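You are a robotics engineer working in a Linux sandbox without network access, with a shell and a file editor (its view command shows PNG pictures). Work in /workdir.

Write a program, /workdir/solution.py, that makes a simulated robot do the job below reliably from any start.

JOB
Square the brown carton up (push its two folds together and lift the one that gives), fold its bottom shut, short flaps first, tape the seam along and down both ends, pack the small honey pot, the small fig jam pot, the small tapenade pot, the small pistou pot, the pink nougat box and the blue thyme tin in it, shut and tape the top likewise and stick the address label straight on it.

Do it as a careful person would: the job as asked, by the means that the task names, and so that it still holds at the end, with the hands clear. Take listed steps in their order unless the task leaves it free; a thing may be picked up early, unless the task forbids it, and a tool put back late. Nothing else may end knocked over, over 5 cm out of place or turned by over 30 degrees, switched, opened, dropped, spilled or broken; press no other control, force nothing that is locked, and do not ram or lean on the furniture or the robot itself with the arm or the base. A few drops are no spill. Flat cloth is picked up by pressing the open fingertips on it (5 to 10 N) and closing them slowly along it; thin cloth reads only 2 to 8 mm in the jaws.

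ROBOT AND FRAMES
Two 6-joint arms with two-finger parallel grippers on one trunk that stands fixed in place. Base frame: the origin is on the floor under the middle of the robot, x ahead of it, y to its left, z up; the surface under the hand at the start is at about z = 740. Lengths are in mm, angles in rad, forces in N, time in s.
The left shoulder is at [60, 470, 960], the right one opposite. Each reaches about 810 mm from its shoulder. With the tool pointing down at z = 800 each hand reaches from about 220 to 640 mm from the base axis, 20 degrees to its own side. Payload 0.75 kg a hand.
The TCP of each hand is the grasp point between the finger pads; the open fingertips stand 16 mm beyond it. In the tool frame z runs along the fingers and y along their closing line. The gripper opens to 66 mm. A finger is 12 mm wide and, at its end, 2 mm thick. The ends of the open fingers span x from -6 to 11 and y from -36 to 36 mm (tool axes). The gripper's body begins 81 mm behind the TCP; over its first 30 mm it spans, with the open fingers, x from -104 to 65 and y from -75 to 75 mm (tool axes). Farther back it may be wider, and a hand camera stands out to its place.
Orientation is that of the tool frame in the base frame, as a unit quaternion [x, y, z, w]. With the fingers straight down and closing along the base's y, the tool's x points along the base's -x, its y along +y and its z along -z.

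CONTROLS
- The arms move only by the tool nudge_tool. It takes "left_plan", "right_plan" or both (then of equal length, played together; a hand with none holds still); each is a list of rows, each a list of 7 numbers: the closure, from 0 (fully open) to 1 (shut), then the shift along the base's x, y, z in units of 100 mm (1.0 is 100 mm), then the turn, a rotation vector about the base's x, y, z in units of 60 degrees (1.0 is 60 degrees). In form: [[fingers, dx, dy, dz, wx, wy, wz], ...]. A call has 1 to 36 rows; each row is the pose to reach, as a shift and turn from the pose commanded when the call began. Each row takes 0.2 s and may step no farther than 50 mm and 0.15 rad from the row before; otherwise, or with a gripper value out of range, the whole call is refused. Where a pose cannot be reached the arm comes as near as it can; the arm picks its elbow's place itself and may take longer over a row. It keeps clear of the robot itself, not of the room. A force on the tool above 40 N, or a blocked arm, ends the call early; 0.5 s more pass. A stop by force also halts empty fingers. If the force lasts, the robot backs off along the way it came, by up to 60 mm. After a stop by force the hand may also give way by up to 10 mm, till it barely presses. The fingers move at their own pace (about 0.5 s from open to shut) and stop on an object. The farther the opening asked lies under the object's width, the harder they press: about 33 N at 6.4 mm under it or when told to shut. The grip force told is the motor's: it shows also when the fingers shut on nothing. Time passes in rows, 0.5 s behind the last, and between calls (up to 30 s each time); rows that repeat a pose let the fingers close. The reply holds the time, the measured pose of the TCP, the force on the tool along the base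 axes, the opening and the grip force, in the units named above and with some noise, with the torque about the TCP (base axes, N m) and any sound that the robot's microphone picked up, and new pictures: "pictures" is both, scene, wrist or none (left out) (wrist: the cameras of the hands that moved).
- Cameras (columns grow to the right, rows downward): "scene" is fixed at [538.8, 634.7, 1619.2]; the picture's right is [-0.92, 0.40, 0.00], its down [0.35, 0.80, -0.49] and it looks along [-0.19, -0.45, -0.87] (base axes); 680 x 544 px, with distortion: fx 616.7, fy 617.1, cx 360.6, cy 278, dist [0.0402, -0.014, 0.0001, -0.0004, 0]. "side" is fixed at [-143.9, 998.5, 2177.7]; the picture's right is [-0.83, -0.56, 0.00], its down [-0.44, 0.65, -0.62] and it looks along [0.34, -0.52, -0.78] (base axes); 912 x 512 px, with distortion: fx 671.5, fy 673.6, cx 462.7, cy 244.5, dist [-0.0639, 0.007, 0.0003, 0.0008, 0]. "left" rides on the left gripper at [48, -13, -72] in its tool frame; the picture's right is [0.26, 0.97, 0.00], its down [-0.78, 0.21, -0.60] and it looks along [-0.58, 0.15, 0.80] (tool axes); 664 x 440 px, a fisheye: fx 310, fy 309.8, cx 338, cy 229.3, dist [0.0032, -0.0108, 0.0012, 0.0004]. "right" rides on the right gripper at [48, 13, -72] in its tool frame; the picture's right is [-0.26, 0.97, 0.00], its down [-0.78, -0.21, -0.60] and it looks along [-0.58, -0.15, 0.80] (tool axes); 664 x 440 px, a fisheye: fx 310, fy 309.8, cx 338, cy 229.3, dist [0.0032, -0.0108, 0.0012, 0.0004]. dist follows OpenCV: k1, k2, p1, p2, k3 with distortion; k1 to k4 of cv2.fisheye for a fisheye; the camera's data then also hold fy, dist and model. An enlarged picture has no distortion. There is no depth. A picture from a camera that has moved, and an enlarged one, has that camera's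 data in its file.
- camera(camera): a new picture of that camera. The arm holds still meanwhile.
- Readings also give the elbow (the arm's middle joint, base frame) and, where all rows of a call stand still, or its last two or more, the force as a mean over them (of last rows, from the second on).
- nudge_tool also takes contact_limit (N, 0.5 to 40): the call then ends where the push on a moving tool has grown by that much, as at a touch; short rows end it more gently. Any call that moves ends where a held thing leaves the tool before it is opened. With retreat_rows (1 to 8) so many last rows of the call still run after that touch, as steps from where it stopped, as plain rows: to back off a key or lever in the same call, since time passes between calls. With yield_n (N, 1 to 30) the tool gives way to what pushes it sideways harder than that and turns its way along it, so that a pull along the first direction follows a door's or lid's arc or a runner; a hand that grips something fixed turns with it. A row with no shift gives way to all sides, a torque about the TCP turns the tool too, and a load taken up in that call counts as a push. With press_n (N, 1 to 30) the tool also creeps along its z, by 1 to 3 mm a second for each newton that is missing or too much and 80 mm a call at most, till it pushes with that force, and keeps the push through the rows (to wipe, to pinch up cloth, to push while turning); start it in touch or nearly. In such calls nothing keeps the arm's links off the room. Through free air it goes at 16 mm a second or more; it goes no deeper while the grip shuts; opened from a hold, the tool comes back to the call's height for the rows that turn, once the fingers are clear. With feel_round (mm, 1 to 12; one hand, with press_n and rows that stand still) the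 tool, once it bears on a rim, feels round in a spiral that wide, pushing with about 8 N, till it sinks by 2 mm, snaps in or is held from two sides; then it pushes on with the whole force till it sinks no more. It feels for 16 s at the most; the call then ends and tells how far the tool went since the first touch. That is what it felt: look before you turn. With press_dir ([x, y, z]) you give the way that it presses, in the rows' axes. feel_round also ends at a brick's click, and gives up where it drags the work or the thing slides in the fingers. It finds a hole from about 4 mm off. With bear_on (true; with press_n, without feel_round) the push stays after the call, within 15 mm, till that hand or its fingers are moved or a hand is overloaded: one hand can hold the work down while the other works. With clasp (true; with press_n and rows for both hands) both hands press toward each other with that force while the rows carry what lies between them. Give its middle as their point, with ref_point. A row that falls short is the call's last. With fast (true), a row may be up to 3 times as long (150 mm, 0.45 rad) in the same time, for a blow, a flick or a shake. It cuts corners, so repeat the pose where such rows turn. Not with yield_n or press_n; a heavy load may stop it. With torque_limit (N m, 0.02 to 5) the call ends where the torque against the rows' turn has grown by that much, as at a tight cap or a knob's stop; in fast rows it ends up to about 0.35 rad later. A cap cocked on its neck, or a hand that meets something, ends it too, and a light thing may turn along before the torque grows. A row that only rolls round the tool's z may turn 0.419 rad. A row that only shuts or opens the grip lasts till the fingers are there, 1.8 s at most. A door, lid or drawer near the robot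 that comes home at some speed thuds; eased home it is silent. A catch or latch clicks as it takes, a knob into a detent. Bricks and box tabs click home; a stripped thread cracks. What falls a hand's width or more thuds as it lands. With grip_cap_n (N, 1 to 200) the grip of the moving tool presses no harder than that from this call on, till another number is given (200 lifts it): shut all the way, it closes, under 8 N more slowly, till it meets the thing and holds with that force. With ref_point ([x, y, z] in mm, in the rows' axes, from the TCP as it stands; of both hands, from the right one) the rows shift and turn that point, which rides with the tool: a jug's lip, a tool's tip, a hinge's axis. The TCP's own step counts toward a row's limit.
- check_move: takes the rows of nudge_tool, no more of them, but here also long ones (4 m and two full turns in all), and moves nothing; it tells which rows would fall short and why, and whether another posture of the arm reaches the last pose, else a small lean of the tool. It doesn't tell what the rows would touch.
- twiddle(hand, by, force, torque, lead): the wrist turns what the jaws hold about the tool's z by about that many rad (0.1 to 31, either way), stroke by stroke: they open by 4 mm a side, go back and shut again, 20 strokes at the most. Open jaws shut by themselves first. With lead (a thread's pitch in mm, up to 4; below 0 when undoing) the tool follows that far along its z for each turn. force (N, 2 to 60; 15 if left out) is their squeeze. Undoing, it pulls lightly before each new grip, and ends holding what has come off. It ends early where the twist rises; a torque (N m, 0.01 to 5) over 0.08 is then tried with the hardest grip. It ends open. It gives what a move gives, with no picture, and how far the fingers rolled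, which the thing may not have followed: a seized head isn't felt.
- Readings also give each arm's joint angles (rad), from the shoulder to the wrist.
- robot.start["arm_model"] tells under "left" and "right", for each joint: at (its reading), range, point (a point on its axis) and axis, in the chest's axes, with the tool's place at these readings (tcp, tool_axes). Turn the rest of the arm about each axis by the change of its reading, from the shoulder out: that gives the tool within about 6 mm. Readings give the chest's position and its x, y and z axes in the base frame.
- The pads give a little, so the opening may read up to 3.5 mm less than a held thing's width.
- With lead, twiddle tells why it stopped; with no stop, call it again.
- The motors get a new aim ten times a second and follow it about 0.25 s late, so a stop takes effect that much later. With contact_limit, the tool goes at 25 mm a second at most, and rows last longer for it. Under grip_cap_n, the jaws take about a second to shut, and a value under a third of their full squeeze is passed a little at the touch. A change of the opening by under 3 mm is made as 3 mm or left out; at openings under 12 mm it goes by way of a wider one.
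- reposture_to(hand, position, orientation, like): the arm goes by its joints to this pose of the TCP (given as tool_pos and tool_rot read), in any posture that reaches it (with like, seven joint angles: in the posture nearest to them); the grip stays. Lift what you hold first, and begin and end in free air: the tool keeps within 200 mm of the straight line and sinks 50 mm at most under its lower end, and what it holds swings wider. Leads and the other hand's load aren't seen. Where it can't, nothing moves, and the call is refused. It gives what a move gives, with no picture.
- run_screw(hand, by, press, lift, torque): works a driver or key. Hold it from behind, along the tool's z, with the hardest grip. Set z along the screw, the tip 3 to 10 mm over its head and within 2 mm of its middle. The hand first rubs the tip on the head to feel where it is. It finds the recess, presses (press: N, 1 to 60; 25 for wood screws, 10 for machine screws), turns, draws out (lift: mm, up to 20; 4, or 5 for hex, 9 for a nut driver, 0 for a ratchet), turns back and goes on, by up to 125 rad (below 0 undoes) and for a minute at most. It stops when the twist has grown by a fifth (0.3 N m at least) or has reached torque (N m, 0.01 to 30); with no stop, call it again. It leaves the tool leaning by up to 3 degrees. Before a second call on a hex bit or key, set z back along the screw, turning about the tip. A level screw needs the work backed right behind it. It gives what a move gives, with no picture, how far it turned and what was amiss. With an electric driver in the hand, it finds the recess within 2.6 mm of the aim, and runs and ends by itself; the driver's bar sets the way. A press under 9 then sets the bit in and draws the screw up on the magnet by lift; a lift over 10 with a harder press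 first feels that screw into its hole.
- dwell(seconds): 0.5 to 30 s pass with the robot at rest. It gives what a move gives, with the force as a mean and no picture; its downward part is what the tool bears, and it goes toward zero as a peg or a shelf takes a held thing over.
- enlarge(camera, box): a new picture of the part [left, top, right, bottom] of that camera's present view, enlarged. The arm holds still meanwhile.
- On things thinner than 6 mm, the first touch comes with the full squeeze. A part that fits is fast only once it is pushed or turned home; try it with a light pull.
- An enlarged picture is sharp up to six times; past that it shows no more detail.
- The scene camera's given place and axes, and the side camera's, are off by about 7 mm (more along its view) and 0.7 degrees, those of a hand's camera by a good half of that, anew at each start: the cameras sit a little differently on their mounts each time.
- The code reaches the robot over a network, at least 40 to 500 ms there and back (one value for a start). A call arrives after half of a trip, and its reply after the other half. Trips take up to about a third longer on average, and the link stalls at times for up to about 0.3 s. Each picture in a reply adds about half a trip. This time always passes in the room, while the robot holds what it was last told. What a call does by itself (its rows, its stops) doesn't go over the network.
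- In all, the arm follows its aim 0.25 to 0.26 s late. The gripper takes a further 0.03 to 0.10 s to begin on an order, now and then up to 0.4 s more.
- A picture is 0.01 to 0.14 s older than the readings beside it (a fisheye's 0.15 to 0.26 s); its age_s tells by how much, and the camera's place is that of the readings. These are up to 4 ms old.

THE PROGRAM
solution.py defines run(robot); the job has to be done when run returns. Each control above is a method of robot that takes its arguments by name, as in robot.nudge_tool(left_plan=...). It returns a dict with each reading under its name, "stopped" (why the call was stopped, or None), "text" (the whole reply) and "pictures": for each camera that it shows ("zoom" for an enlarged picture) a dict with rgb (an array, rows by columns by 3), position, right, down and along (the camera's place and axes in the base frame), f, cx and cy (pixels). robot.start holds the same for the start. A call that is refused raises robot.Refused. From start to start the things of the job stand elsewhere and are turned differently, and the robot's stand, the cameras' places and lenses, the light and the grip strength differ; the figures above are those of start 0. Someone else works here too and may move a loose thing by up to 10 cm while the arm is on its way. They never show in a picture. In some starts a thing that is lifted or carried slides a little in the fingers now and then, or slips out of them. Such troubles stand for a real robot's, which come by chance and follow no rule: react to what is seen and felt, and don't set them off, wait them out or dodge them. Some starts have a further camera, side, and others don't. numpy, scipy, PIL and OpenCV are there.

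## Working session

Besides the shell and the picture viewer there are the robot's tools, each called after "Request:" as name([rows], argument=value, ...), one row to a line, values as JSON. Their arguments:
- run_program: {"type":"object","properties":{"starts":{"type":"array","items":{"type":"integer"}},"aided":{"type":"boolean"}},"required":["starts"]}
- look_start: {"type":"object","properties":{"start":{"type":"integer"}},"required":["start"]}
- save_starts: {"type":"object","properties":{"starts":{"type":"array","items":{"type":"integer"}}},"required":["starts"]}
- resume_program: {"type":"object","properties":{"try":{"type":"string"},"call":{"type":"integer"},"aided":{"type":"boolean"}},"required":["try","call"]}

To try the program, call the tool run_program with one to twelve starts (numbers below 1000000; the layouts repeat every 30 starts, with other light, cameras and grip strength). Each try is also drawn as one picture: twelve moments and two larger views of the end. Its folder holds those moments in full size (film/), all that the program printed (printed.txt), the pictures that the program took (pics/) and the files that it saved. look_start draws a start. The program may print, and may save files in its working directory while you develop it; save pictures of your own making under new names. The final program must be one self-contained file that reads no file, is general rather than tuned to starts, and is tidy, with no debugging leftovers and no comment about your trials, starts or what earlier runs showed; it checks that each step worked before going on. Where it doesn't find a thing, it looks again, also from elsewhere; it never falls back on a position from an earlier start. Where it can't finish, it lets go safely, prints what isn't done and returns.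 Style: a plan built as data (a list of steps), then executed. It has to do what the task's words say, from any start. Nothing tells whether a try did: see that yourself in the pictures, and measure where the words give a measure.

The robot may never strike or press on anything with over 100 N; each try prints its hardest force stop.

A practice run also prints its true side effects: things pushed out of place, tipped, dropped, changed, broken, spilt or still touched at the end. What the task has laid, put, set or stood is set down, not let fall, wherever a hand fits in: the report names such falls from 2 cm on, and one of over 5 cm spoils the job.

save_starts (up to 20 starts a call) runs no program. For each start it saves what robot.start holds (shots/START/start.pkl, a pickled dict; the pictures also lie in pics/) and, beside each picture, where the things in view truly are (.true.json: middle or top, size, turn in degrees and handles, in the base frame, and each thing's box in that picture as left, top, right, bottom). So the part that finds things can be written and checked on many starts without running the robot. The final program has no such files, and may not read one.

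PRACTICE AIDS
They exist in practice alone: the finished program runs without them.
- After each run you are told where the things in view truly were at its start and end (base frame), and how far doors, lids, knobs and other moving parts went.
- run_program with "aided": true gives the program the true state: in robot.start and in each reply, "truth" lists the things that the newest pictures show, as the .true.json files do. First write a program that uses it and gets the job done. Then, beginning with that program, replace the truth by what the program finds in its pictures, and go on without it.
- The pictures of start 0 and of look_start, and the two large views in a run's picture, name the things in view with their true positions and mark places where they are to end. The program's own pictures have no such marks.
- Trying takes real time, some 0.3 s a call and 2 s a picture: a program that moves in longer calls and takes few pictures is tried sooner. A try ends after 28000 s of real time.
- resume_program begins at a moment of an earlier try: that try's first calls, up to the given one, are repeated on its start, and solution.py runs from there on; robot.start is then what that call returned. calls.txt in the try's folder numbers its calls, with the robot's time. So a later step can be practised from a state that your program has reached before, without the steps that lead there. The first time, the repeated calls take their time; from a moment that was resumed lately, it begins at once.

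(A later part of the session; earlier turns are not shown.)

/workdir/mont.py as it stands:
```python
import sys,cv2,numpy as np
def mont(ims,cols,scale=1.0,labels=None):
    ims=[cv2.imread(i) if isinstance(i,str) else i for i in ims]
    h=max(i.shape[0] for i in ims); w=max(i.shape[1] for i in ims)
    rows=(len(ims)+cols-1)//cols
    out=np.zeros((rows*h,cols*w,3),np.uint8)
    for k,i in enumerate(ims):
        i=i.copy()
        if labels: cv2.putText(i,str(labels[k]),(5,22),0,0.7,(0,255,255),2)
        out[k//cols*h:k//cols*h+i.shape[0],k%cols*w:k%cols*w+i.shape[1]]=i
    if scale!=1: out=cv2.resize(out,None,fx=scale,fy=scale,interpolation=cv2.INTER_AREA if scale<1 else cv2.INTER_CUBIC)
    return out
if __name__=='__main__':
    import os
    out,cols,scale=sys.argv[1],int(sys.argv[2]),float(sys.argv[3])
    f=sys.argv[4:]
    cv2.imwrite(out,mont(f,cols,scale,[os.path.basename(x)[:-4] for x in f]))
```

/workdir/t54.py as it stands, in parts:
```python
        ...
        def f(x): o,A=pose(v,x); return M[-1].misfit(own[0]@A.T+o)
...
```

Request:
run_program(starts=[8010,8013,8016,8019,8022,8025,8028,8031,8034,8037])

```text
start 8010: the program ran to its end; ended at 1073 s after 567 calls; force stops 0; side effects: none; picture: runs/101_start8010/film.png
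truly, at the start (base frame, mm): brown carton middle [409.0, 116.0, 742.0], turned -98.0 degrees; small honey pot middle [521.0, 449.0, 769.0], turned -68.0 degrees; brown carton inside top [370.0, 122.0, 838.0], turned -98.0 degrees; small fig jam pot middle [554.0, 368.0, 769.0], turned -68.0 degrees; small tapenade pot middle [445.0, 419.0, 769.0], turned -68.0 degrees; small pistou pot middle [477.0, 337.0, 769.0], turned -68.0 degrees; pink nougat box middle [369.0, 389.0, 762.0], turned -68.0 degrees; blue thyme tin middle [401.0, 307.0, 765.0], turned -68.0 degrees; address label middle [486.0, -254.0, 815.0], turned -89.0 degrees; brown carton back bottom flap middle [290.0, -59.0, 752.0], turned to 0.0 degrees (shut 90.0, open 0.0); brown carton left bottom flap middle [321.0, 139.0, 749.0], turned to 0.0 degrees (shut 90.0, open 0.0); brown carton front bottom flap middle [316.0, 129.0, 742.0], turned to 0.0 degrees (shut 90.0, open 0.0); brown carton back wall middle [383.0, -72.0, 752.0], turned to 178.0 degrees (shut 90.0, open 0.0); brown carton left wall middle [410.0, 126.0, 749.0], turned to 2.0 degrees (shut 90.0, open 0.0); brown carton back top flap middle [476.0, -85.0, 752.0], turned to 0.0 degrees (shut 90.0, open 0.0); brown carton left top flap middle [499.0, 114.0, 749.0], turned to 0.0 degrees (shut 90.0, open 0.0)
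truly, at the end (base frame, mm): brown carton middle [400.0, 63.0, 787.0], turned 0.0 degrees; small honey pot middle [476.0, -68.0, 768.0], turned -107.0 degrees; brown carton inside top [401.0, -34.0, 748.0], turned 0.0 degrees; small fig jam pot middle [471.0, -1.0, 768.0], turned -67.0 degrees; small tapenade pot middle [416.0, -78.0, 768.0], turned -96.0 degrees; small pistou pot middle [414.0, 1.0, 768.0], turned -67.0 degrees; pink nougat box middle [343.0, -65.0, 761.0], turned -89.0 degrees; blue thyme tin middle [340.0, -7.0, 764.0], turned -88.0 degrees; address label middle [402.0, 2.0, 835.0], turned -89.0 degrees; red tape gun middle [456.0, -396.0, 769.0], turned 0.0 degrees; preserves board middle [461.0, 378.0, 744.0], turned -68.0 degrees; label feeder middle [514.0, -254.0, 777.0], turned -89.0 degrees; brown carton back wall middle [408.0, -130.0, 787.0], turned to 92.0 degrees (shut 90.0, open 0.0); brown carton back top flap middle [407.0, -82.0, 833.0], turned to 90.1 degrees (shut 90.0, open 0.0); brown carton left top flap middle [345.0, -33.0, 829.0], turned to 90.0 degrees (shut 90.0, open 0.0); brown carton front top flap middle [400.0, 15.0, 833.0], turned to 90.2 degrees (shut 90.0, open 0.0)
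truly, parts that move: brown carton back bottom flap turns from 90 (shut) to 0 (open) degrees: 0 at the start, -0.1 to 90.3 on the way, 90 at the end; brown carton left bottom flap turns from 90 (shut) to 0 (open) degrees: 0 at the start, 0 to 123.6 on the way, 89.8 at the end; brown carton front bottom flap turns from 90 (shut) to 0 (open) degrees: 0 at the start, -1.6 to 90.3 on the way, 90 at the end; brown carton back wall turns from 90 (shut) to 0 (open) degrees: 178 at the start, 45 to 178 on the way, 92 at the end; brown carton left wall turns from 90 (shut) to 0 (open) degrees: 2 at the start, 2 to 135 on the way, 88 at the end; brown carton back top flap turns from 90 (shut) to 0 (open) degrees: 0 at the start, -1 to 90.3 on the way, 90.1 at the end; brown carton left top flap turns from 90 (shut) to 0 (open) degrees: 0 at the start, 0 to 106 on the way, 90 at the end; brown carton front top flap turns from 90 (shut) to 0 (open) degrees: 0 at the start, -14.4 to 90.3 on the way, 90.2 at the end
The carton is packed, taped and labelled.

start 8013: the program ran to its end; ended at 1170 s after 562 calls; force stops 0; side effects: none; picture: runs/101_start8013/film.png
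truly, at the start (base frame, mm): brown carton middle [440.0, 125.0, 742.0], turned -90.0 degrees; small honey pot middle [395.0, 328.0, 769.0], turned -179.0 degrees; brown carton inside top [400.0, 125.0, 838.0], turned -90.0 degrees; small fig jam pot middle [307.0, 326.0, 769.0], turned -179.0 degrees; small tapenade pot middle [393.0, 410.0, 769.0], turned -179.0 degrees; small pistou pot middle [305.0, 408.0, 769.0], turned -179.0 degrees; pink nougat box middle [392.0, 492.0, 762.0], turned -179.0 degrees; blue thyme tin middle [304.0, 490.0, 765.0], turned -179.0 degrees; address label middle [492.0, -265.0, 815.0], turned -90.0 degrees; brown carton left bottom flap middle [350.0, 135.0, 749.0], turned to 0.0 degrees (shut 90.0, open 0.0); brown carton front bottom flap middle [346.0, 125.0, 742.0], turned to 0.0 degrees (shut 90.0, open 0.0); brown carton back bottom flap middle [346.0, -65.0, 752.0], turned to 0.0 degrees (shut 90.0, open 0.0); brown carton left wall middle [440.0, 135.0, 749.0], turned to 2.0 degrees (shut 90.0, open 0.0); brown carton back wall middle [440.0, -65.0, 752.0], turned to 178.0 degrees (shut 90.0, open 0.0); preserves board middle [349.0, 409.0, 744.0], turned -179.0 degrees; brown carton left top flap middle [530.0, 135.0, 749.0], turned to 0.0 degrees (shut 90.0, open 0.0)
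truly, at the end (base frame, mm): brown carton middle [398.0, 70.0, 787.0], turned 1.0 degrees; small honey pot middle [471.0, -61.0, 768.0], turned 1.0 degrees; brown carton inside top [400.0, -27.0, 748.0], turned 1.0 degrees; small fig jam pot middle [469.0, 5.0, 768.0], turned 162.0 degrees; small tapenade pot middle [419.0, -68.0, 768.0], turned -147.0 degrees; small pistou pot middle [413.0, 7.0, 768.0], turned 162.0 degrees; pink nougat box middle [341.0, -60.0, 761.0], turned -94.0 degrees; blue thyme tin middle [342.0, 0.0, 764.0], turned 91.0 degrees; address label middle [405.0, 10.0, 835.0], turned -88.0 degrees; preserves board middle [349.0, 409.0, 744.0], turned -179.0 degrees; red tape gun middle [440.0, -398.0, 769.0], turned 0.0 degrees; label feeder middle [520.0, -265.0, 777.0], turned -90.0 degrees; brown carton back wall middle [409.0, -124.0, 787.0], turned to 92.0 degrees (shut 90.0, open 0.0); brown carton back top flap middle [408.0, -76.0, 833.0], turned to 90.2 degrees (shut 90.0, open 0.0); brown carton left top flap middle [345.0, -27.0, 829.0], turned to 90.0 degrees (shut 90.0, open 0.0); brown carton front top flap middle [399.0, 21.0, 833.0], turned to 90.2 degrees (shut 90.0, open 0.0)
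truly, parts that move: brown carton left bottom flap turns from 90 (shut) to 0 (open) degrees: 0 at the start, 0 to 124.1 on the way, 89.8 at the end; brown carton front bottom flap turns from 90 (shut) to 0 (open) degrees: 0 at the start, -2 to 90.3 on the way, 90 at the end; brown carton back bottom flap turns from 90 (shut) to 0 (open) degrees: 0 at the start, -0.1 to 90.3 on the way, 90 at the end; brown carton left wall turns from 90 (shut) to 0 (open) degrees: 2 at the start, 2 to 135 on the way, 88 at the end; brown carton back wall turns from 90 (shut) to 0 (open) degrees: 178 at the start, 45 to 178 on the way, 92 at the end; brown carton left top flap turns from 90 (shut) to 0 (open) degrees: 0 at the start, 0 to 107.4 on the way, 90 at the end; brown carton back top flap turns from 90 (shut) to 0 (open) degrees: 0 at the start, -0.8 to 90.3 on the way, 90.2 at the end; brown carton right bottom flap turns from 90 (shut) to 0 (open) degrees: -0 at the start, -0 to 122.6 on the way, 89.8 at the end
The carton is packed, taped and labelled.

start 8016: the program ran to its end; ended at 1178 s after 569 calls; force stops 0; side effects: none; picture: runs/101_start8016/film.png
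truly, at the start (base frame, mm): brown carton middle [490.0, 125.0, 742.0], turned -90.0 degrees; small honey pot middle [494.0, 508.0, 769.0], turned -55.0 degrees; brown carton inside top [450.0, 125.0, 838.0], turned -90.0 degrees; small fig jam pot middle [545.0, 436.0, 769.0], turned -55.0 degrees; small tapenade pot middle [427.0, 461.0, 769.0], turned -55.0 degrees; small pistou pot middle [478.0, 389.0, 769.0], turned -55.0 degrees; pink nougat box middle [360.0, 413.0, 762.0], turned -55.0 degrees; blue thyme tin middle [411.0, 342.0, 765.0], turned -55.0 degrees; address label middle [542.0, -265.0, 815.0], turned -90.0 degrees; brown carton back bottom flap middle [396.0, -65.0, 752.0], turned to 0.0 degrees (shut 90.0, open 0.0); brown carton left bottom flap middle [400.0, 135.0, 749.0], turned to 0.0 degrees (shut 90.0, open 0.0); brown carton front bottom flap middle [396.0, 125.0, 742.0], turned to 0.0 degrees (shut 90.0, open 0.0); brown carton back wall middle [490.0, -65.0, 752.0], turned to 178.0 degrees (shut 90.0, open 0.0); brown carton left wall middle [490.0, 135.0, 749.0], turned to 2.0 degrees (shut 90.0, open 0.0); brown carton back top flap middle [584.0, -65.0, 752.0], turned to 0.0 degrees (shut 90.0, open 0.0); brown carton left top flap middle [580.0, 135.0, 749.0], turned to 0.0 degrees (shut 90.0, open 0.0)
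truly, at the end (base frame, mm): brown carton middle [400.0, 66.0, 787.0], turned 1.0 degrees; small honey pot middle [478.0, -64.0, 768.0], turned -114.0 degrees; brown carton inside top [401.0, -30.0, 748.0], turned 1.0 degrees; small fig jam pot middle [475.0, 2.0, 768.0], turned -52.0 degrees; small tapenade pot middle [414.0, -71.0, 768.0], turned -3.0 degrees; small pistou pot middle [413.0, 6.0, 768.0], turned -54.0 degrees; pink nougat box middle [341.0, -65.0, 761.0], turned -94.0 degrees; blue thyme tin middle [343.0, -4.0, 764.0], turned -88.0 degrees; address label middle [403.0, 7.0, 835.0], turned -89.0 degrees; preserves board middle [452.0, 425.0, 744.0], turned -55.0 degrees; red tape gun middle [493.0, -398.0, 769.0], turned 1.0 degrees; brown carton back wall middle [408.0, -127.0, 787.0], turned to 92.0 degrees (shut 90.0, open 0.0); brown carton back top flap middle [408.0, -79.0, 833.0], turned to 90.1 degrees (shut 90.0, open 0.0); label feeder middle [570.0, -265.0, 777.0], turned -90.0 degrees; brown carton left top flap middle [345.0, -30.0, 829.0], turned to 90.0 degrees (shut 90.0, open 0.0); brown carton front top flap middle [400.0, 18.0, 833.0], turned to 90.2 degrees (shut 90.0, open 0.0)
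truly, parts that move: brown carton back bottom flap turns from 90 (shut) to 0 (open) degrees: 0 at the start, -0.1 to 90.3 on the way, 90 at the end; brown carton left bottom flap turns from 90 (shut) to 0 (open) degrees: 0 at the start, 0 to 124.4 on the way, 89.8 at the end; brown carton front bottom flap turns from 90 (shut) to 0 (open) degrees: 0 at the start, -1.4 to 90.3 on the way, 90 at the end; brown carton back wall turns from 90 (shut) to 0 (open) degrees: 178 at the start, 45 to 178 on the way, 92 at the end; brown carton left wall turns from 90 (shut) to 0 (open) degrees: 2 at the start, 2 to 135 on the way, 88 at the end; brown carton back top flap turns from 90 (shut) to 0 (open) degrees: 0 at the start, -0.5 to 90.3 on the way, 90.1 at the end; brown carton left top flap turns from 90 (shut) to 0 (open) degrees: 0 at the start, 0 to 106.5 on the way, 90 at the end; brown carton front top flap turns from 90 (shut) to 0 (open) degrees: 0 at the start, -14.9 to 90.3 on the way, 90.2 at the end
The carton is packed, taped and labelled.

start 8019: the program ran to its end; ended at 1148 s after 623 calls; force stops 0; side effects: none; picture: runs/101_start8019/film.png
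truly, at the start (base frame, mm): brown carton middle [367.0, 104.0, 742.0], turned -80.0 degrees; small honey pot middle [414.0, 413.0, 769.0], turned -78.0 degrees; brown carton inside top [328.0, 97.0, 838.0], turned -80.0 degrees; small fig jam pot middle [431.0, 326.0, 769.0], turned -78.0 degrees; small tapenade pot middle [333.0, 396.0, 769.0], turned -78.0 degrees; small pistou pot middle [351.0, 310.0, 769.0], turned -78.0 degrees; pink nougat box middle [253.0, 379.0, 762.0], turned -78.0 degrees; blue thyme tin middle [271.0, 293.0, 765.0], turned -78.0 degrees; address label middle [470.0, -263.0, 815.0], turned -91.0 degrees; brown carton left bottom flap middle [277.0, 98.0, 749.0], turned to 0.0 degrees (shut 90.0, open 0.0); brown carton front bottom flap middle [275.0, 88.0, 742.0], turned to 0.0 degrees (shut 90.0, open 0.0); brown carton back bottom flap middle [308.0, -99.0, 752.0], turned to 0.0 degrees (shut 90.0, open 0.0); brown carton right bottom flap middle [313.0, -109.0, 745.0], turned to -0.0 degrees (shut 90.0, open 0.0); brown carton left wall middle [365.0, 114.0, 749.0], turned to 2.0 degrees (shut 90.0, open 0.0); brown carton back wall middle [400.0, -83.0, 752.0], turned to 178.0 degrees (shut 90.0, open 0.0); brown carton right wall middle [402.0, -93.0, 745.0], turned to 2.0 degrees (shut 90.0, open 0.0)
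truly, at the end (base frame, mm): brown carton middle [403.0, 68.0, 787.0], turned 1.0 degrees; small honey pot middle [480.0, -63.0, 768.0], turned 103.0 degrees; brown carton inside top [405.0, -28.0, 748.0], turned 1.0 degrees; small fig jam pot middle [478.0, 6.0, 768.0], turned -57.0 degrees; small tapenade pot middle [423.0, -70.0, 768.0], turned -3.0 degrees; small pistou pot middle [420.0, 10.0, 768.0], turned -18.0 degrees; pink nougat box middle [352.0, -59.0, 761.0], turned -89.0 degrees; blue thyme tin middle [347.0, 1.0, 764.0], turned -90.0 degrees; address label middle [408.0, 11.0, 835.0], turned -89.0 degrees; red tape gun middle [384.0, -405.0, 769.0], turned -1.0 degrees; preserves board middle [342.0, 353.0, 744.0], turned -78.0 degrees; label feeder middle [498.0, -264.0, 777.0], turned -91.0 degrees; brown carton back wall middle [413.0, -125.0, 787.0], turned to 92.0 degrees (shut 90.0, open 0.0); brown carton back top flap middle [412.0, -77.0, 833.0], turned to 90.2 degrees (shut 90.0, open 0.0); brown carton left top flap middle [349.0, -28.0, 829.0], turned to 90.0 degrees (shut 90.0, open 0.0); brown carton front top flap middle [404.0, 20.0, 833.0], turned to 90.2 degrees (shut 90.0, open 0.0)
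truly, parts that move: brown carton left bottom flap turns from 90 (shut) to 0 (open) degrees: 0 at the start, 0 to 125.4 on the way, 89.8 at the end; brown carton front bottom flap turns from 90 (shut) to 0 (open) degrees: 0 at the start, -2.2 to 90.3 on the way, 90 at the end; brown carton back bottom flap turns from 90 (shut) to 0 (open) degrees: 0 at the start, -0.1 to 90.3 on the way, 90 at the end; brown carton right bottom flap turns from 90 (shut) to 0 (open) degrees: -0 at the start, -0 to 122.7 on the way, 89.8 at the end; brown carton left wall turns from 90 (shut) to 0 (open) degrees: 2 at the start, 2 to 135 on the way, 88 at the end; brown carton back wall turns from 90 (shut) to 0 (open) degrees: 178 at the start, 45 to 178 on the way, 92 at the end; brown carton right wall turns from 90 (shut) to 0 (open) degrees: 2 at the start, 2 to 135 on the way, 88 at the end; brown carton back top flap turns from 90 (shut) to 0 (open) degrees: 0 at the start, -0.7 to 90.3 on the way, 90.2 at the end
Could not pack the honey pot: the honey pot is not where it was.
Could not pack the pistou pot: a move was stopped: stopped in row 9 (left hand): the held thing left the tool; the commanded pose is now the measured one.
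Could not pack the pistou pot: a move was stopped: stopped in row 6 (left hand): the held thing left the tool; the commanded pose is now the measured one.
The carton is packed, taped and labelled.

start 8022: the program ran to its end; ended at 1068 s after 560 calls; force stops 0; side effects: none; picture: runs/101_start8022/film.png
truly, at the start (base frame, mm): brown carton middle [407.0, 124.0, 742.0], turned -80.0 degrees; small honey pot middle [304.0, 417.0, 769.0], turned 68.0 degrees; brown carton inside top [368.0, 117.0, 838.0], turned -80.0 degrees; small fig jam pot middle [337.0, 498.0, 769.0], turned 68.0 degrees; small tapenade pot middle [380.0, 386.0, 769.0], turned 68.0 degrees; small pistou pot middle [413.0, 468.0, 769.0], turned 68.0 degrees; pink nougat box middle [456.0, 356.0, 762.0], turned 68.0 degrees; blue thyme tin middle [489.0, 437.0, 765.0], turned 68.0 degrees; address label middle [446.0, -258.0, 815.0], turned -87.0 degrees; brown carton left bottom flap middle [317.0, 118.0, 749.0], turned to 0.0 degrees (shut 90.0, open 0.0); brown carton back bottom flap middle [347.0, -80.0, 752.0], turned to 0.0 degrees (shut 90.0, open 0.0); brown carton front bottom flap middle [315.0, 107.0, 742.0], turned to 0.0 degrees (shut 90.0, open 0.0); brown carton right bottom flap middle [353.0, -89.0, 745.0], turned to -0.0 degrees (shut 90.0, open 0.0); brown carton left wall middle [405.0, 134.0, 749.0], turned to 2.0 degrees (shut 90.0, open 0.0); brown carton back wall middle [440.0, -63.0, 752.0], turned to 178.0 degrees (shut 90.0, open 0.0); brown carton right wall middle [442.0, -74.0, 745.0], turned to 2.0 degrees (shut 90.0, open 0.0)
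truly, at the end (base frame, mm): brown carton middle [397.0, 65.0, 787.0], turned 1.0 degrees; small honey pot middle [471.0, -67.0, 768.0], turned -92.0 degrees; brown carton inside top [398.0, -32.0, 748.0], turned 1.0 degrees; small fig jam pot middle [467.0, -2.0, 768.0], turned -51.0 degrees; small tapenade pot middle [405.0, -69.0, 768.0], turned -163.0 degrees; small pistou pot middle [412.0, 6.0, 768.0], turned 90.0 degrees; pink nougat box middle [338.0, -64.0, 761.0], turned 85.0 degrees; blue thyme tin middle [342.0, -3.0, 764.0], turned 90.0 degrees; address label middle [403.0, 6.0, 835.0], turned -89.0 degrees; red tape gun middle [400.0, -403.0, 769.0], turned 4.0 degrees; label feeder middle [474.0, -256.0, 777.0], turned -87.0 degrees; preserves board middle [397.0, 427.0, 744.0], turned 68.0 degrees; brown carton back wall middle [405.0, -129.0, 787.0], turned to 91.8 degrees (shut 90.0, open 0.0); brown carton back top flap middle [404.0, -81.0, 833.0], turned to 90.2 degrees (shut 90.0, open 0.0); brown carton left top flap middle [342.0, -32.0, 829.0], turned to 90.0 degrees (shut 90.0, open 0.0); brown carton front top flap middle [398.0, 16.0, 833.0], turned to 90.2 degrees (shut 90.0, open 0.0)
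truly, parts that move: brown carton left bottom flap turns from 90 (shut) to 0 (open) degrees: 0 at the start, 0 to 125.5 on the way, 89.8 at the end; brown carton back bottom flap turns from 90 (shut) to 0 (open) degrees: 0 at the start, 0 to 90.3 on the way, 90 at the end; brown carton front bottom flap turns from 90 (shut) to 0 (open) degrees: 0 at the start, -0.6 to 90.4 on the way, 90 at the end; brown carton right bottom flap turns from 90 (shut) to 0 (open) degrees: -0 at the start, -0 to 123.7 on the way, 89.8 at the end; brown carton left wall turns from 90 (shut) to 0 (open) degrees: 2 at the start, 2 to 135 on the way, 88.2 at the end; brown carton back wall turns from 90 (shut) to 0 (open) degrees: 178 at the start, 45 to 178 on the way, 91.8 at the end; brown carton right wall turns from 90 (shut) to 0 (open) degrees: 2 at the start, 2 to 135 on the way, 88.2 at the end; brown carton back top flap turns from 90 (shut) to 0 (open) degrees: 0 at the start, -0.8 to 90.3 on the way, 90.2 at the end
The carton is packed, taped and labelled.

start 8025: the program ran to its end; ended at 1109 s after 562 calls; force stops 0; side effects: none; picture: runs/101_start8025/film.png
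truly, at the start (base frame, mm): brown carton middle [433.0, 112.0, 742.0], turned -98.0 degrees; small honey pot middle [389.0, 350.0, 769.0], turned 100.0 degrees; brown carton inside top [394.0, 118.0, 838.0], turned -98.0 degrees; small fig jam pot middle [373.0, 436.0, 769.0], turned 100.0 degrees; small tapenade pot middle [469.0, 365.0, 769.0], turned 100.0 degrees; small pistou pot middle [453.0, 451.0, 769.0], turned 100.0 degrees; pink nougat box middle [550.0, 379.0, 762.0], turned 100.0 degrees; blue thyme tin middle [534.0, 466.0, 765.0], turned 100.0 degrees; address label middle [492.0, -265.0, 815.0], turned -90.0 degrees; brown carton back bottom flap middle [313.0, -63.0, 752.0], turned to 0.0 degrees (shut 90.0, open 0.0); brown carton left bottom flap middle [346.0, 135.0, 749.0], turned to 0.0 degrees (shut 90.0, open 0.0); brown carton front bottom flap middle [340.0, 125.0, 742.0], turned to 0.0 degrees (shut 90.0, open 0.0); brown carton right bottom flap middle [316.0, -73.0, 745.0], turned to -0.0 degrees (shut 90.0, open 0.0); brown carton left wall middle [435.0, 122.0, 749.0], turned to 2.0 degrees (shut 90.0, open 0.0); brown carton back wall middle [406.0, -76.0, 752.0], turned to 178.0 degrees (shut 90.0, open 0.0); brown carton right wall middle [405.0, -86.0, 745.0], turned to 2.0 degrees (shut 90.0, open 0.0)
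truly, at the end (base frame, mm): brown carton middle [402.0, 68.0, 787.0], turned 1.0 degrees; brown carton inside top [404.0, -28.0, 748.0], turned 1.0 degrees; small pistou pot middle [416.0, 5.0, 768.0], turned 102.0 degrees; pink nougat box middle [341.0, -62.0, 761.0], turned -95.0 degrees; blue thyme tin middle [347.0, -3.0, 764.0], turned 91.0 degrees; address label middle [409.0, 9.0, 835.0], turned -89.0 degrees; red tape gun middle [467.0, -403.0, 769.0], turned 1.0 degrees; preserves board middle [461.0, 408.0, 744.0], turned 100.0 degrees; label feeder middle [520.0, -265.0, 777.0], turned -90.0 degrees; brown carton back wall middle [412.0, -125.0, 787.0], turned to 92.0 degrees (shut 90.0, open 0.0); brown carton back top flap middle [411.0, -77.0, 833.0], turned to 90.2 degrees (shut 90.0, open 0.0); brown carton left top flap middle [348.0, -28.0, 829.0], turned to 90.0 degrees (shut 90.0, open 0.0); brown carton front top flap middle [403.0, 20.0, 833.0], turned to 90.2 degrees (shut 90.0, open 0.0); brown carton back bottom flap middle [411.0, -77.0, 742.0], turned to 90.0 degrees (shut 90.0, open 0.0); brown carton right top flap middle [466.0, -29.0, 829.0], turned to 90.0 degrees (shut 90.0, open 0.0); brown carton left wall middle [300.0, -30.0, 787.0], turned to 88.0 degrees (shut 90.0, open 0.0)
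truly, parts that move: brown carton back bottom flap turns from 90 (shut) to 0 (open) degrees: 0 at the start, 0 to 90.3 on the way, 90 at the end; brown carton left bottom flap turns from 90 (shut) to 0 (open) degrees: 0 at the start, 0 to 125.2 on the way, 89.8 at the end; brown carton front bottom flap turns from 90 (shut) to 0 (open) degrees: 0 at the start, -1.4 to 90.4 on the way, 90 at the end; brown carton right bottom flap turns from 90 (shut) to 0 (open) degrees: -0 at the start, -0 to 124 on the way, 89.8 at the end; brown carton left wall turns from 90 (shut) to 0 (open) degrees: 2 at the start, 2 to 135 on the way, 88 at the end; brown carton back wall turns from 90 (shut) to 0 (open) degrees: 178 at the start, 45 to 178 on the way, 92 at the end; brown carton right wall turns from 90 (shut) to 0 (open) degrees: 2 at the start, 2 to 135 on the way, 88 at the end; brown carton back top flap turns from 90 (shut) to 0 (open) degrees: 0 at the start, -0.7 to 90.3 on the way, 90.2 at the end
The carton is packed, taped and labelled.

start 8028: the program ran to its end; ended at 1062 s after 562 calls; force stops 0; side effects: none; picture: runs/101_start8028/film.png
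truly, at the start (base frame, mm): brown carton middle [434.0, 68.0, 742.0], turned -80.0 degrees; small honey pot middle [392.0, 293.0, 769.0], turned 122.0 degrees; brown carton inside top [395.0, 61.0, 838.0], turned -80.0 degrees; small fig jam pot middle [345.0, 368.0, 769.0], turned 122.0 degrees; small tapenade pot middle [461.0, 336.0, 769.0], turned 122.0 degrees; small pistou pot middle [415.0, 411.0, 769.0], turned 122.0 degrees; pink nougat box middle [531.0, 379.0, 762.0], turned 122.0 degrees; blue thyme tin middle [485.0, 454.0, 765.0], turned 122.0 degrees; address label middle [458.0, -307.0, 815.0], turned -86.0 degrees; brown carton left bottom flap middle [344.0, 62.0, 749.0], turned to 0.0 degrees (shut 90.0, open 0.0); brown carton front bottom flap middle [342.0, 52.0, 742.0], turned to 0.0 degrees (shut 90.0, open 0.0); brown carton left wall middle [433.0, 78.0, 749.0], turned to 2.0 degrees (shut 90.0, open 0.0); brown carton back bottom flap middle [375.0, -135.0, 752.0], turned to 0.0 degrees (shut 90.0, open 0.0); brown carton back wall middle [468.0, -119.0, 752.0], turned to 178.0 degrees (shut 90.0, open 0.0); brown carton left top flap middle [521.0, 94.0, 749.0], turned to 0.0 degrees (shut 90.0, open 0.0); brown carton front top flap middle [527.0, 85.0, 742.0], turned to 0.0 degrees (shut 90.0, open 0.0)
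truly, at the end (base frame, mm): brown carton middle [397.0, 69.0, 787.0], turned 1.0 degrees; small honey pot middle [474.0, -60.0, 768.0], turned 61.0 degrees; brown carton inside top [399.0, -28.0, 748.0], turned 1.0 degrees; small fig jam pot middle [472.0, 5.0, 768.0], turned 103.0 degrees; small tapenade pot middle [417.0, -70.0, 768.0], turned 17.0 degrees; small pistou pot middle [411.0, 10.0, 768.0], turned 123.0 degrees; pink nougat box middle [341.0, -59.0, 761.0], turned -89.0 degrees; blue thyme tin middle [342.0, -3.0, 764.0], turned 91.0 degrees; address label middle [402.0, 5.0, 835.0], turned -89.0 degrees; label feeder middle [486.0, -305.0, 777.0], turned -86.0 degrees; red tape gun middle [411.0, -456.0, 769.0], turned 5.0 degrees; preserves board middle [438.0, 373.0, 744.0], turned 122.0 degrees; brown carton back wall middle [408.0, -125.0, 787.0], turned to 92.0 degrees (shut 90.0, open 0.0); brown carton back top flap middle [407.0, -77.0, 833.0], turned to 90.2 degrees (shut 90.0, open 0.0); brown carton left top flap middle [344.0, -28.0, 829.0], turned to 90.0 degrees (shut 90.0, open 0.0); brown carton front top flap middle [398.0, 21.0, 833.0], turned to 90.2 degrees (shut 90.0, open 0.0)
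truly, parts that move: brown carton left bottom flap turns from 90 (shut) to 0 (open) degrees: 0 at the start, 0 to 124.7 on the way, 89.8 at the end; brown carton front bottom flap turns from 90 (shut) to 0 (open) degrees: 0 at the start, -1.3 to 90.3 on the way, 90 at the end; brown carton left wall turns from 90 (shut) to 0 (open) degrees: 2 at the start, 2 to 135 on the way, 88 at the end; brown carton back bottom flap turns from 90 (shut) to 0 (open) degrees: 0 at the start, 0 to 90.3 on the way, 90 at the end; brown carton back wall turns from 90 (shut) to 0 (open) degrees: 178 at the start, 45 to 178 on the way, 92 at the end; brown carton left top flap turns from 90 (shut) to 0 (open) degrees: 0 at the start, 0 to 106.2 on the way, 90 at the end; brown carton front top flap turns from 90 (shut) to 0 (open) degrees: 0 at the start, -14.4 to 90.3 on the way, 90.2 at the end; brown carton back top flap turns from 90 (shut) to 0 (open) degrees: 0 at the start, -0.4 to 90.3 on the way, 90.2 at the end
The carton is packed, taped and labelled.

start 8031: the program ran to its end; ended at 1101 s after 579 calls; force stops 0; side effects: none; picture: runs/101_start8031/film.png
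truly, at the start (base frame, mm): brown carton middle [431.0, 132.0, 742.0], turned -97.0 degrees; small honey pot middle [534.0, 410.0, 769.0], turned -104.0 degrees; brown carton inside top [392.0, 137.0, 838.0], turned -97.0 degrees; small fig jam pot middle [513.0, 324.0, 769.0], turned -104.0 degrees; small tapenade pot middle [454.0, 429.0, 769.0], turned -104.0 degrees; small pistou pot middle [433.0, 344.0, 769.0], turned -104.0 degrees; pink nougat box middle [374.0, 448.0, 762.0], turned -104.0 degrees; blue thyme tin middle [354.0, 363.0, 765.0], turned -104.0 degrees; address label middle [482.0, -257.0, 815.0], turned -91.0 degrees; brown carton back bottom flap middle [315.0, -45.0, 752.0], turned to 0.0 degrees (shut 90.0, open 0.0); brown carton left bottom flap middle [343.0, 153.0, 749.0], turned to 0.0 degrees (shut 90.0, open 0.0); brown carton front bottom flap middle [338.0, 143.0, 742.0], turned to 0.0 degrees (shut 90.0, open 0.0); brown carton back wall middle [408.0, -57.0, 752.0], turned to 178.0 degrees (shut 90.0, open 0.0); brown carton left wall middle [432.0, 142.0, 749.0], turned to 2.0 degrees (shut 90.0, open 0.0); brown carton back top flap middle [501.0, -68.0, 752.0], turned to 0.0 degrees (shut 90.0, open 0.0); brown carton left top flap middle [522.0, 131.0, 749.0], turned to 0.0 degrees (shut 90.0, open 0.0)
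truly, at the end (base frame, mm): brown carton middle [400.0, 64.0, 787.0], turned 0.0 degrees; small honey pot middle [470.0, -77.0, 768.0], turned 140.0 degrees; brown carton inside top [400.0, -33.0, 748.0], turned 0.0 degrees; small fig jam pot middle [472.0, 1.0, 768.0], turned -83.0 degrees; small tapenade pot middle [413.0, -72.0, 768.0], turned -115.0 degrees; small pistou pot middle [412.0, 3.0, 768.0], turned -83.0 degrees; pink nougat box middle [343.0, -64.0, 761.0], turned -90.0 degrees; blue thyme tin middle [346.0, -8.0, 764.0], turned -89.0 degrees; address label middle [407.0, 3.0, 835.0], turned -90.0 degrees; red tape gun middle [450.0, -405.0, 769.0], turned 3.0 degrees; preserves board middle [444.0, 386.0, 744.0], turned -104.0 degrees; label feeder middle [510.0, -258.0, 777.0], turned -91.0 degrees; brown carton back wall middle [407.0, -130.0, 787.0], turned to 92.0 degrees (shut 90.0, open 0.0); brown carton back top flap middle [407.0, -81.0, 833.0], turned to 90.1 degrees (shut 90.0, open 0.0); brown carton left top flap middle [345.0, -32.0, 829.0], turned to 90.0 degrees (shut 90.0, open 0.0); brown carton front top flap middle [400.0, 16.0, 833.0], turned to 90.2 degrees (shut 90.0, open 0.0)
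truly, parts that move: brown carton back bottom flap turns from 90 (shut) to 0 (open) degrees: 0 at the start, -0.9 to 90.3 on the way, 90 at the end; brown carton left bottom flap turns from 90 (shut) to 0 (open) degrees: 0 at the start, 0 to 125.1 on the way, 89.8 at the end; brown carton front bottom flap turns from 90 (shut) to 0 (open) degrees: 0 at the start, -2.1 to 90.3 on the way, 90 at the end; brown carton back wall turns from 90 (shut) to 0 (open) degrees: 178 at the start, 45 to 178 on the way, 92 at the end; brown carton left wall turns from 90 (shut) to 0 (open) degrees: 2 at the start, 2 to 135 on the way, 88 at the end; brown carton back top flap turns from 90 (shut) to 0 (open) degrees: 0 at the start, -0.2 to 90.3 on the way, 90.1 at the end; brown carton left top flap turns from 90 (shut) to 0 (open) degrees: 0 at the start, 0 to 105.6 on the way, 90 at the end; brown carton front top flap turns from 90 (shut) to 0 (open) degrees: 0 at the start, -14.1 to 90.3 on the way, 90.2 at the end
Could not pack the thyme tin: the thyme tin is not where it was.
The carton is packed, taped and labelled.

start 8034: the program ran to its end; ended at 794 s after 431 calls; force stops 0; side effects: pc fig was dropped, not set down; picture: runs/101_start8034/film.png
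truly, at the start (base frame, mm): brown carton middle [403.0, 68.0, 742.0], turned -86.0 degrees; small honey pot middle [315.0, 296.0, 769.0], turned 104.0 degrees; brown carton inside top [364.0, 65.0, 838.0], turned -86.0 degrees; small fig jam pot middle [294.0, 381.0, 769.0], turned 104.0 degrees; small tapenade pot middle [395.0, 315.0, 769.0], turned 104.0 degrees; small pistou pot middle [374.0, 401.0, 769.0], turned 104.0 degrees; pink nougat box middle [474.0, 335.0, 762.0], turned 104.0 degrees; blue thyme tin middle [454.0, 420.0, 765.0], turned 104.0 degrees; address label middle [451.0, -292.0, 815.0], turned -103.0 degrees; brown carton left bottom flap middle [313.0, 72.0, 749.0], turned to 0.0 degrees (shut 90.0, open 0.0); brown carton front bottom flap middle [309.0, 61.0, 742.0], turned to 0.0 degrees (shut 90.0, open 0.0); brown carton left wall middle [402.0, 78.0, 749.0], turned to 2.0 degrees (shut 90.0, open 0.0); brown carton back bottom flap middle [323.0, -128.0, 752.0], turned to 0.0 degrees (shut 90.0, open 0.0); brown carton back wall middle [417.0, -121.0, 752.0], turned to 178.0 degrees (shut 90.0, open 0.0); brown carton left top flap middle [492.0, 85.0, 749.0], turned to 0.0 degrees (shut 90.0, open 0.0); brown carton front top flap middle [497.0, 75.0, 742.0], turned to 0.0 degrees (shut 90.0, open 0.0)
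truly, at the end (base frame, mm): brown carton middle [394.0, 166.0, 787.0], turned 0.0 degrees; small honey pot middle [462.0, 39.0, 768.0], turned 24.0 degrees; brown carton inside top [394.0, 69.0, 748.0], turned 0.0 degrees; small fig jam pot middle [386.0, 199.0, 771.0], turned -54.0 degrees; small tapenade pot middle [395.0, 315.0, 769.0], turned 104.0 degrees; small pistou pot middle [374.0, 401.0, 769.0], turned 104.0 degrees; pink nougat box middle [474.0, 335.0, 762.0], turned 104.0 degrees; blue thyme tin middle [454.0, 420.0, 765.0], turned 104.0 degrees; address label middle [451.0, -292.0, 815.0], turned -103.0 degrees; brown carton front top flap middle [394.0, 165.0, 881.0], turned to 1.3 degrees (shut 90.0, open 0.0); preserves board middle [384.0, 358.0, 744.0], turned 104.0 degrees; label feeder middle [478.0, -298.0, 777.0], turned -103.0 degrees; red tape gun middle [424.0, -446.0, 769.0], turned 0.0 degrees; brown carton left top flap middle [291.0, 69.0, 877.0], turned to -0.0 degrees (shut 90.0, open 0.0); brown carton right top flap middle [503.0, 69.0, 877.0], turned to 1.1 degrees (shut 90.0, open 0.0); brown carton front bottom flap middle [394.0, 118.0, 742.0], turned to 90.1 degrees (shut 90.0, open 0.0)
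truly, parts that move: brown carton left bottom flap turns from 90 (shut) to 0 (open) degrees: 0 at the start, 0 to 124 on the way, 89.9 at the end; brown carton front bottom flap turns from 90 (shut) to 0 (open) degrees: 0 at the start, -0.5 to 90.3 on the way, 90.1 at the end; brown carton left wall turns from 90 (shut) to 0 (open) degrees: 2 at the start, 2 to 135 on the way, 88 at the end; brown carton back bottom flap turns from 90 (shut) to 0 (open) degrees: 0 at the start, -0.2 to 90.3 on the way, 90.1 at the end; brown carton back wall turns from 90 (shut) to 0 (open) degrees: 178 at the start, 45 to 178 on the way, 92 at the end; brown carton left top flap turns from 90 (shut) to 0 (open) degrees: 0 at the start, 0 to 0 on the way, -0 at the end; brown carton front top flap turns from 90 (shut) to 0 (open) degrees: 0 at the start, 0 to 6.4 on the way, 1.3 at the end; brown carton back top flap turns from 90 (shut) to 0 (open) degrees: 0 at the start, -0.6 to 0.4 on the way, 0.4 at the end
Could not pack the fig jam pot: a move was stopped: stopped in row 13 (left hand): the held thing left the tool; the commanded pose is now the measured one.
Could not pack the fig jam pot: the fig jam pot is not to be seen.
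Could not pack the fig jam pot: the fig jam pot is not to be seen.
Could not pack the fig jam pot: the fig jam pot is not to be seen.
Could not pack the fig jam pot: the fig jam pot is not to be seen.
Not done: pack the fig jam pot; pack the tapenade pot; pack the pistou pot; pack the nougat box; pack the thyme tin; bend the left top flap out of the way; fold the short top flaps; push the carton toward the tape gun; fold the long top flaps; take the tape gun; tape the top; put the tape gun back; stick the label on; take the hands away

start 8037: the program ran to its end; ended at 1273 s after 578 calls; force stops 0; side effects: none; picture: runs/101_start8037/film.png
truly, at the start (base frame, mm): brown carton middle [398.0, 152.0, 742.0], turned -67.0 degrees; small honey pot middle [430.0, 389.0, 769.0], turned 105.0 degrees; brown carton inside top [361.0, 136.0, 838.0], turned -67.0 degrees; small fig jam pot middle [408.0, 474.0, 769.0], turned 105.0 degrees; small tapenade pot middle [510.0, 411.0, 769.0], turned 105.0 degrees; small pistou pot middle [487.0, 496.0, 769.0], turned 105.0 degrees; pink nougat box middle [589.0, 432.0, 762.0], turned 105.0 degrees; blue thyme tin middle [566.0, 517.0, 765.0], turned 105.0 degrees; address label middle [492.0, -265.0, 815.0], turned -90.0 degrees; brown carton back bottom flap middle [384.0, -60.0, 752.0], turned to 0.0 degrees (shut 90.0, open 0.0); brown carton left bottom flap middle [311.0, 126.0, 749.0], turned to 0.0 degrees (shut 90.0, open 0.0); brown carton right bottom flap middle [392.0, -68.0, 745.0], turned to -0.0 degrees (shut 90.0, open 0.0); brown carton front bottom flap middle [311.0, 115.0, 742.0], turned to 0.0 degrees (shut 90.0, open 0.0); brown carton back wall middle [471.0, -24.0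, 752.0], turned to 178.0 degrees (shut 90.0, open 0.0); brown carton left wall middle [394.0, 161.0, 749.0], turned to 2.0 degrees (shut 90.0, open 0.0); brown carton right wall middle [475.0, -33.0, 745.0], turned to 2.0 degrees (shut 90.0, open 0.0)
truly, at the end (base frame, mm): brown carton middle [401.0, 64.0, 787.0], turned 0.0 degrees; small honey pot middle [475.0, -71.0, 768.0], turned 25.0 degrees; brown carton inside top [402.0, -33.0, 748.0], turned 0.0 degrees; small fig jam pot middle [475.0, -2.0, 768.0], turned 87.0 degrees; small tapenade pot middle [410.0, -69.0, 768.0], turned 159.0 degrees; small pistou pot middle [417.0, 2.0, 768.0], turned 106.0 degrees; pink nougat box middle [341.0, -63.0, 761.0], turned -89.0 degrees; blue thyme tin middle [344.0, -7.0, 764.0], turned 91.0 degrees; address label middle [403.0, 4.0, 835.0], turned -90.0 degrees; red tape gun middle [438.0, -390.0, 769.0], turned 2.0 degrees; label feeder middle [520.0, -265.0, 777.0], turned -90.0 degrees; brown carton back wall middle [409.0, -130.0, 787.0], turned to 92.0 degrees (shut 90.0, open 0.0); brown carton back top flap middle [409.0, -82.0, 833.0], turned to 90.1 degrees (shut 90.0, open 0.0); preserves board middle [498.0, 453.0, 744.0], turned 105.0 degrees; brown carton left top flap middle [346.0, -32.0, 829.0], turned to 90.0 degrees (shut 90.0, open 0.0); brown carton front top flap middle [402.0, 15.0, 833.0], turned to 90.2 degrees (shut 90.0, open 0.0)
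truly, parts that move: brown carton back bottom flap turns from 90 (shut) to 0 (open) degrees: 0 at the start, -0.1 to 90.3 on the way, 90 at the end; brown carton left bottom flap turns from 90 (shut) to 0 (open) degrees: 0 at the start, 0 to 125.4 on the way, 89.8 at the end; brown carton right bottom flap turns from 90 (shut) to 0 (open) degrees: -0 at the start, -0 to 122.6 on the way, 89.8 at the end; brown carton front bottom flap turns from 90 (shut) to 0 (open) degrees: 0 at the start, -2.2 to 90.3 on the way, 90 at the end; brown carton back wall turns from 90 (shut) to 0 (open) degrees: 178 at the start, 45 to 178 on the way, 92 at the end; brown carton left wall turns from 90 (shut) to 0 (open) degrees: 2 at the start, 2 to 135 on the way, 88 at the end; brown carton right wall turns from 90 (shut) to 0 (open) degrees: 2 at the start, 2 to 135 on the way, 88 at the end; brown carton left top flap turns from 90 (shut) to 0 (open) degrees: 0 at the start, 0 to 108.2 on the way, 90 at the end
Could not pack the tapenade pot: the tapenade pot is not where it was.
The carton is packed, taped and labelled.
```

```bash
cd /workdir; cat > t101.py <<'E'
import cv2,glob,numpy as np
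from mont import mont
F=sorted(glob.glob('runs/101_start8034/pics/*left.png'))
print([f[-12:-9] for f in F[-36:]])
cv2.imwrite('v/a.png',mont([cv2.imread(f) for f in F[-29:-23]],3,.8,[f[-12:-9] for f in F[-29:-23]]))
E
python3 t101.py; grep -n "left the tool" runs/101_start8034/calls.txt | cut -c1-200; grep -h "left the tool" runs/*/printed.txt | sed 's/.*Could not //' | cut -c1-75 | sort | uniq -c
```

```text
['331', '344', '347', '352', '366', '369', '372', '375', '378', '381', '385', '388', '395', '398', '401', '404', '408', '411', '414', '417', '424', '427', '431', '434', '437', '440', '443', '446', '454', '457', '460', '463', '466', '469', '472', '475']
      1 TROUBLE 16 297 a move was stopped: stopped in row 5 (left hand): the held t
      1 [16] #286    #297 STOPPED stopped in row 5 (left hand): the held thing left
      1 pack the fig jam pot: a move was stopped: stopped in row 13 (left hand): th
      2 pack the fig jam pot: a move was stopped: stopped in row 5 (left hand): the
      1 pack the honey pot: a move was stopped: stopped in row 6 (left hand): the h
      1 pack the honey pot: a move was stopped: stopped in row 7 (left hand): the h
      2 pack the nougat box: a move was stopped: stopped in row 5 (left hand): the 
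      1 pack the pistou pot: a move was stopped: stopped in row 14 (left hand): the
      3 pack the pistou pot: a move was stopped: stopped in row 6 (left hand): the 
      2 pack the pistou pot: a move was stopped: stopped in row 9 (left hand): the 
      1 pack the tapenade pot: a move was stopped: stopped in row 5 (left hand): th
      1 pack the thyme tin: a move was stopped: stopped in row 12 (left hand): the 
      1 pack the thyme tin: a move was stopped: stopped in row 5 (left hand): the h
      1 tape the bottom: a move was stopped: stopped in row 6 (right hand): the hel
```

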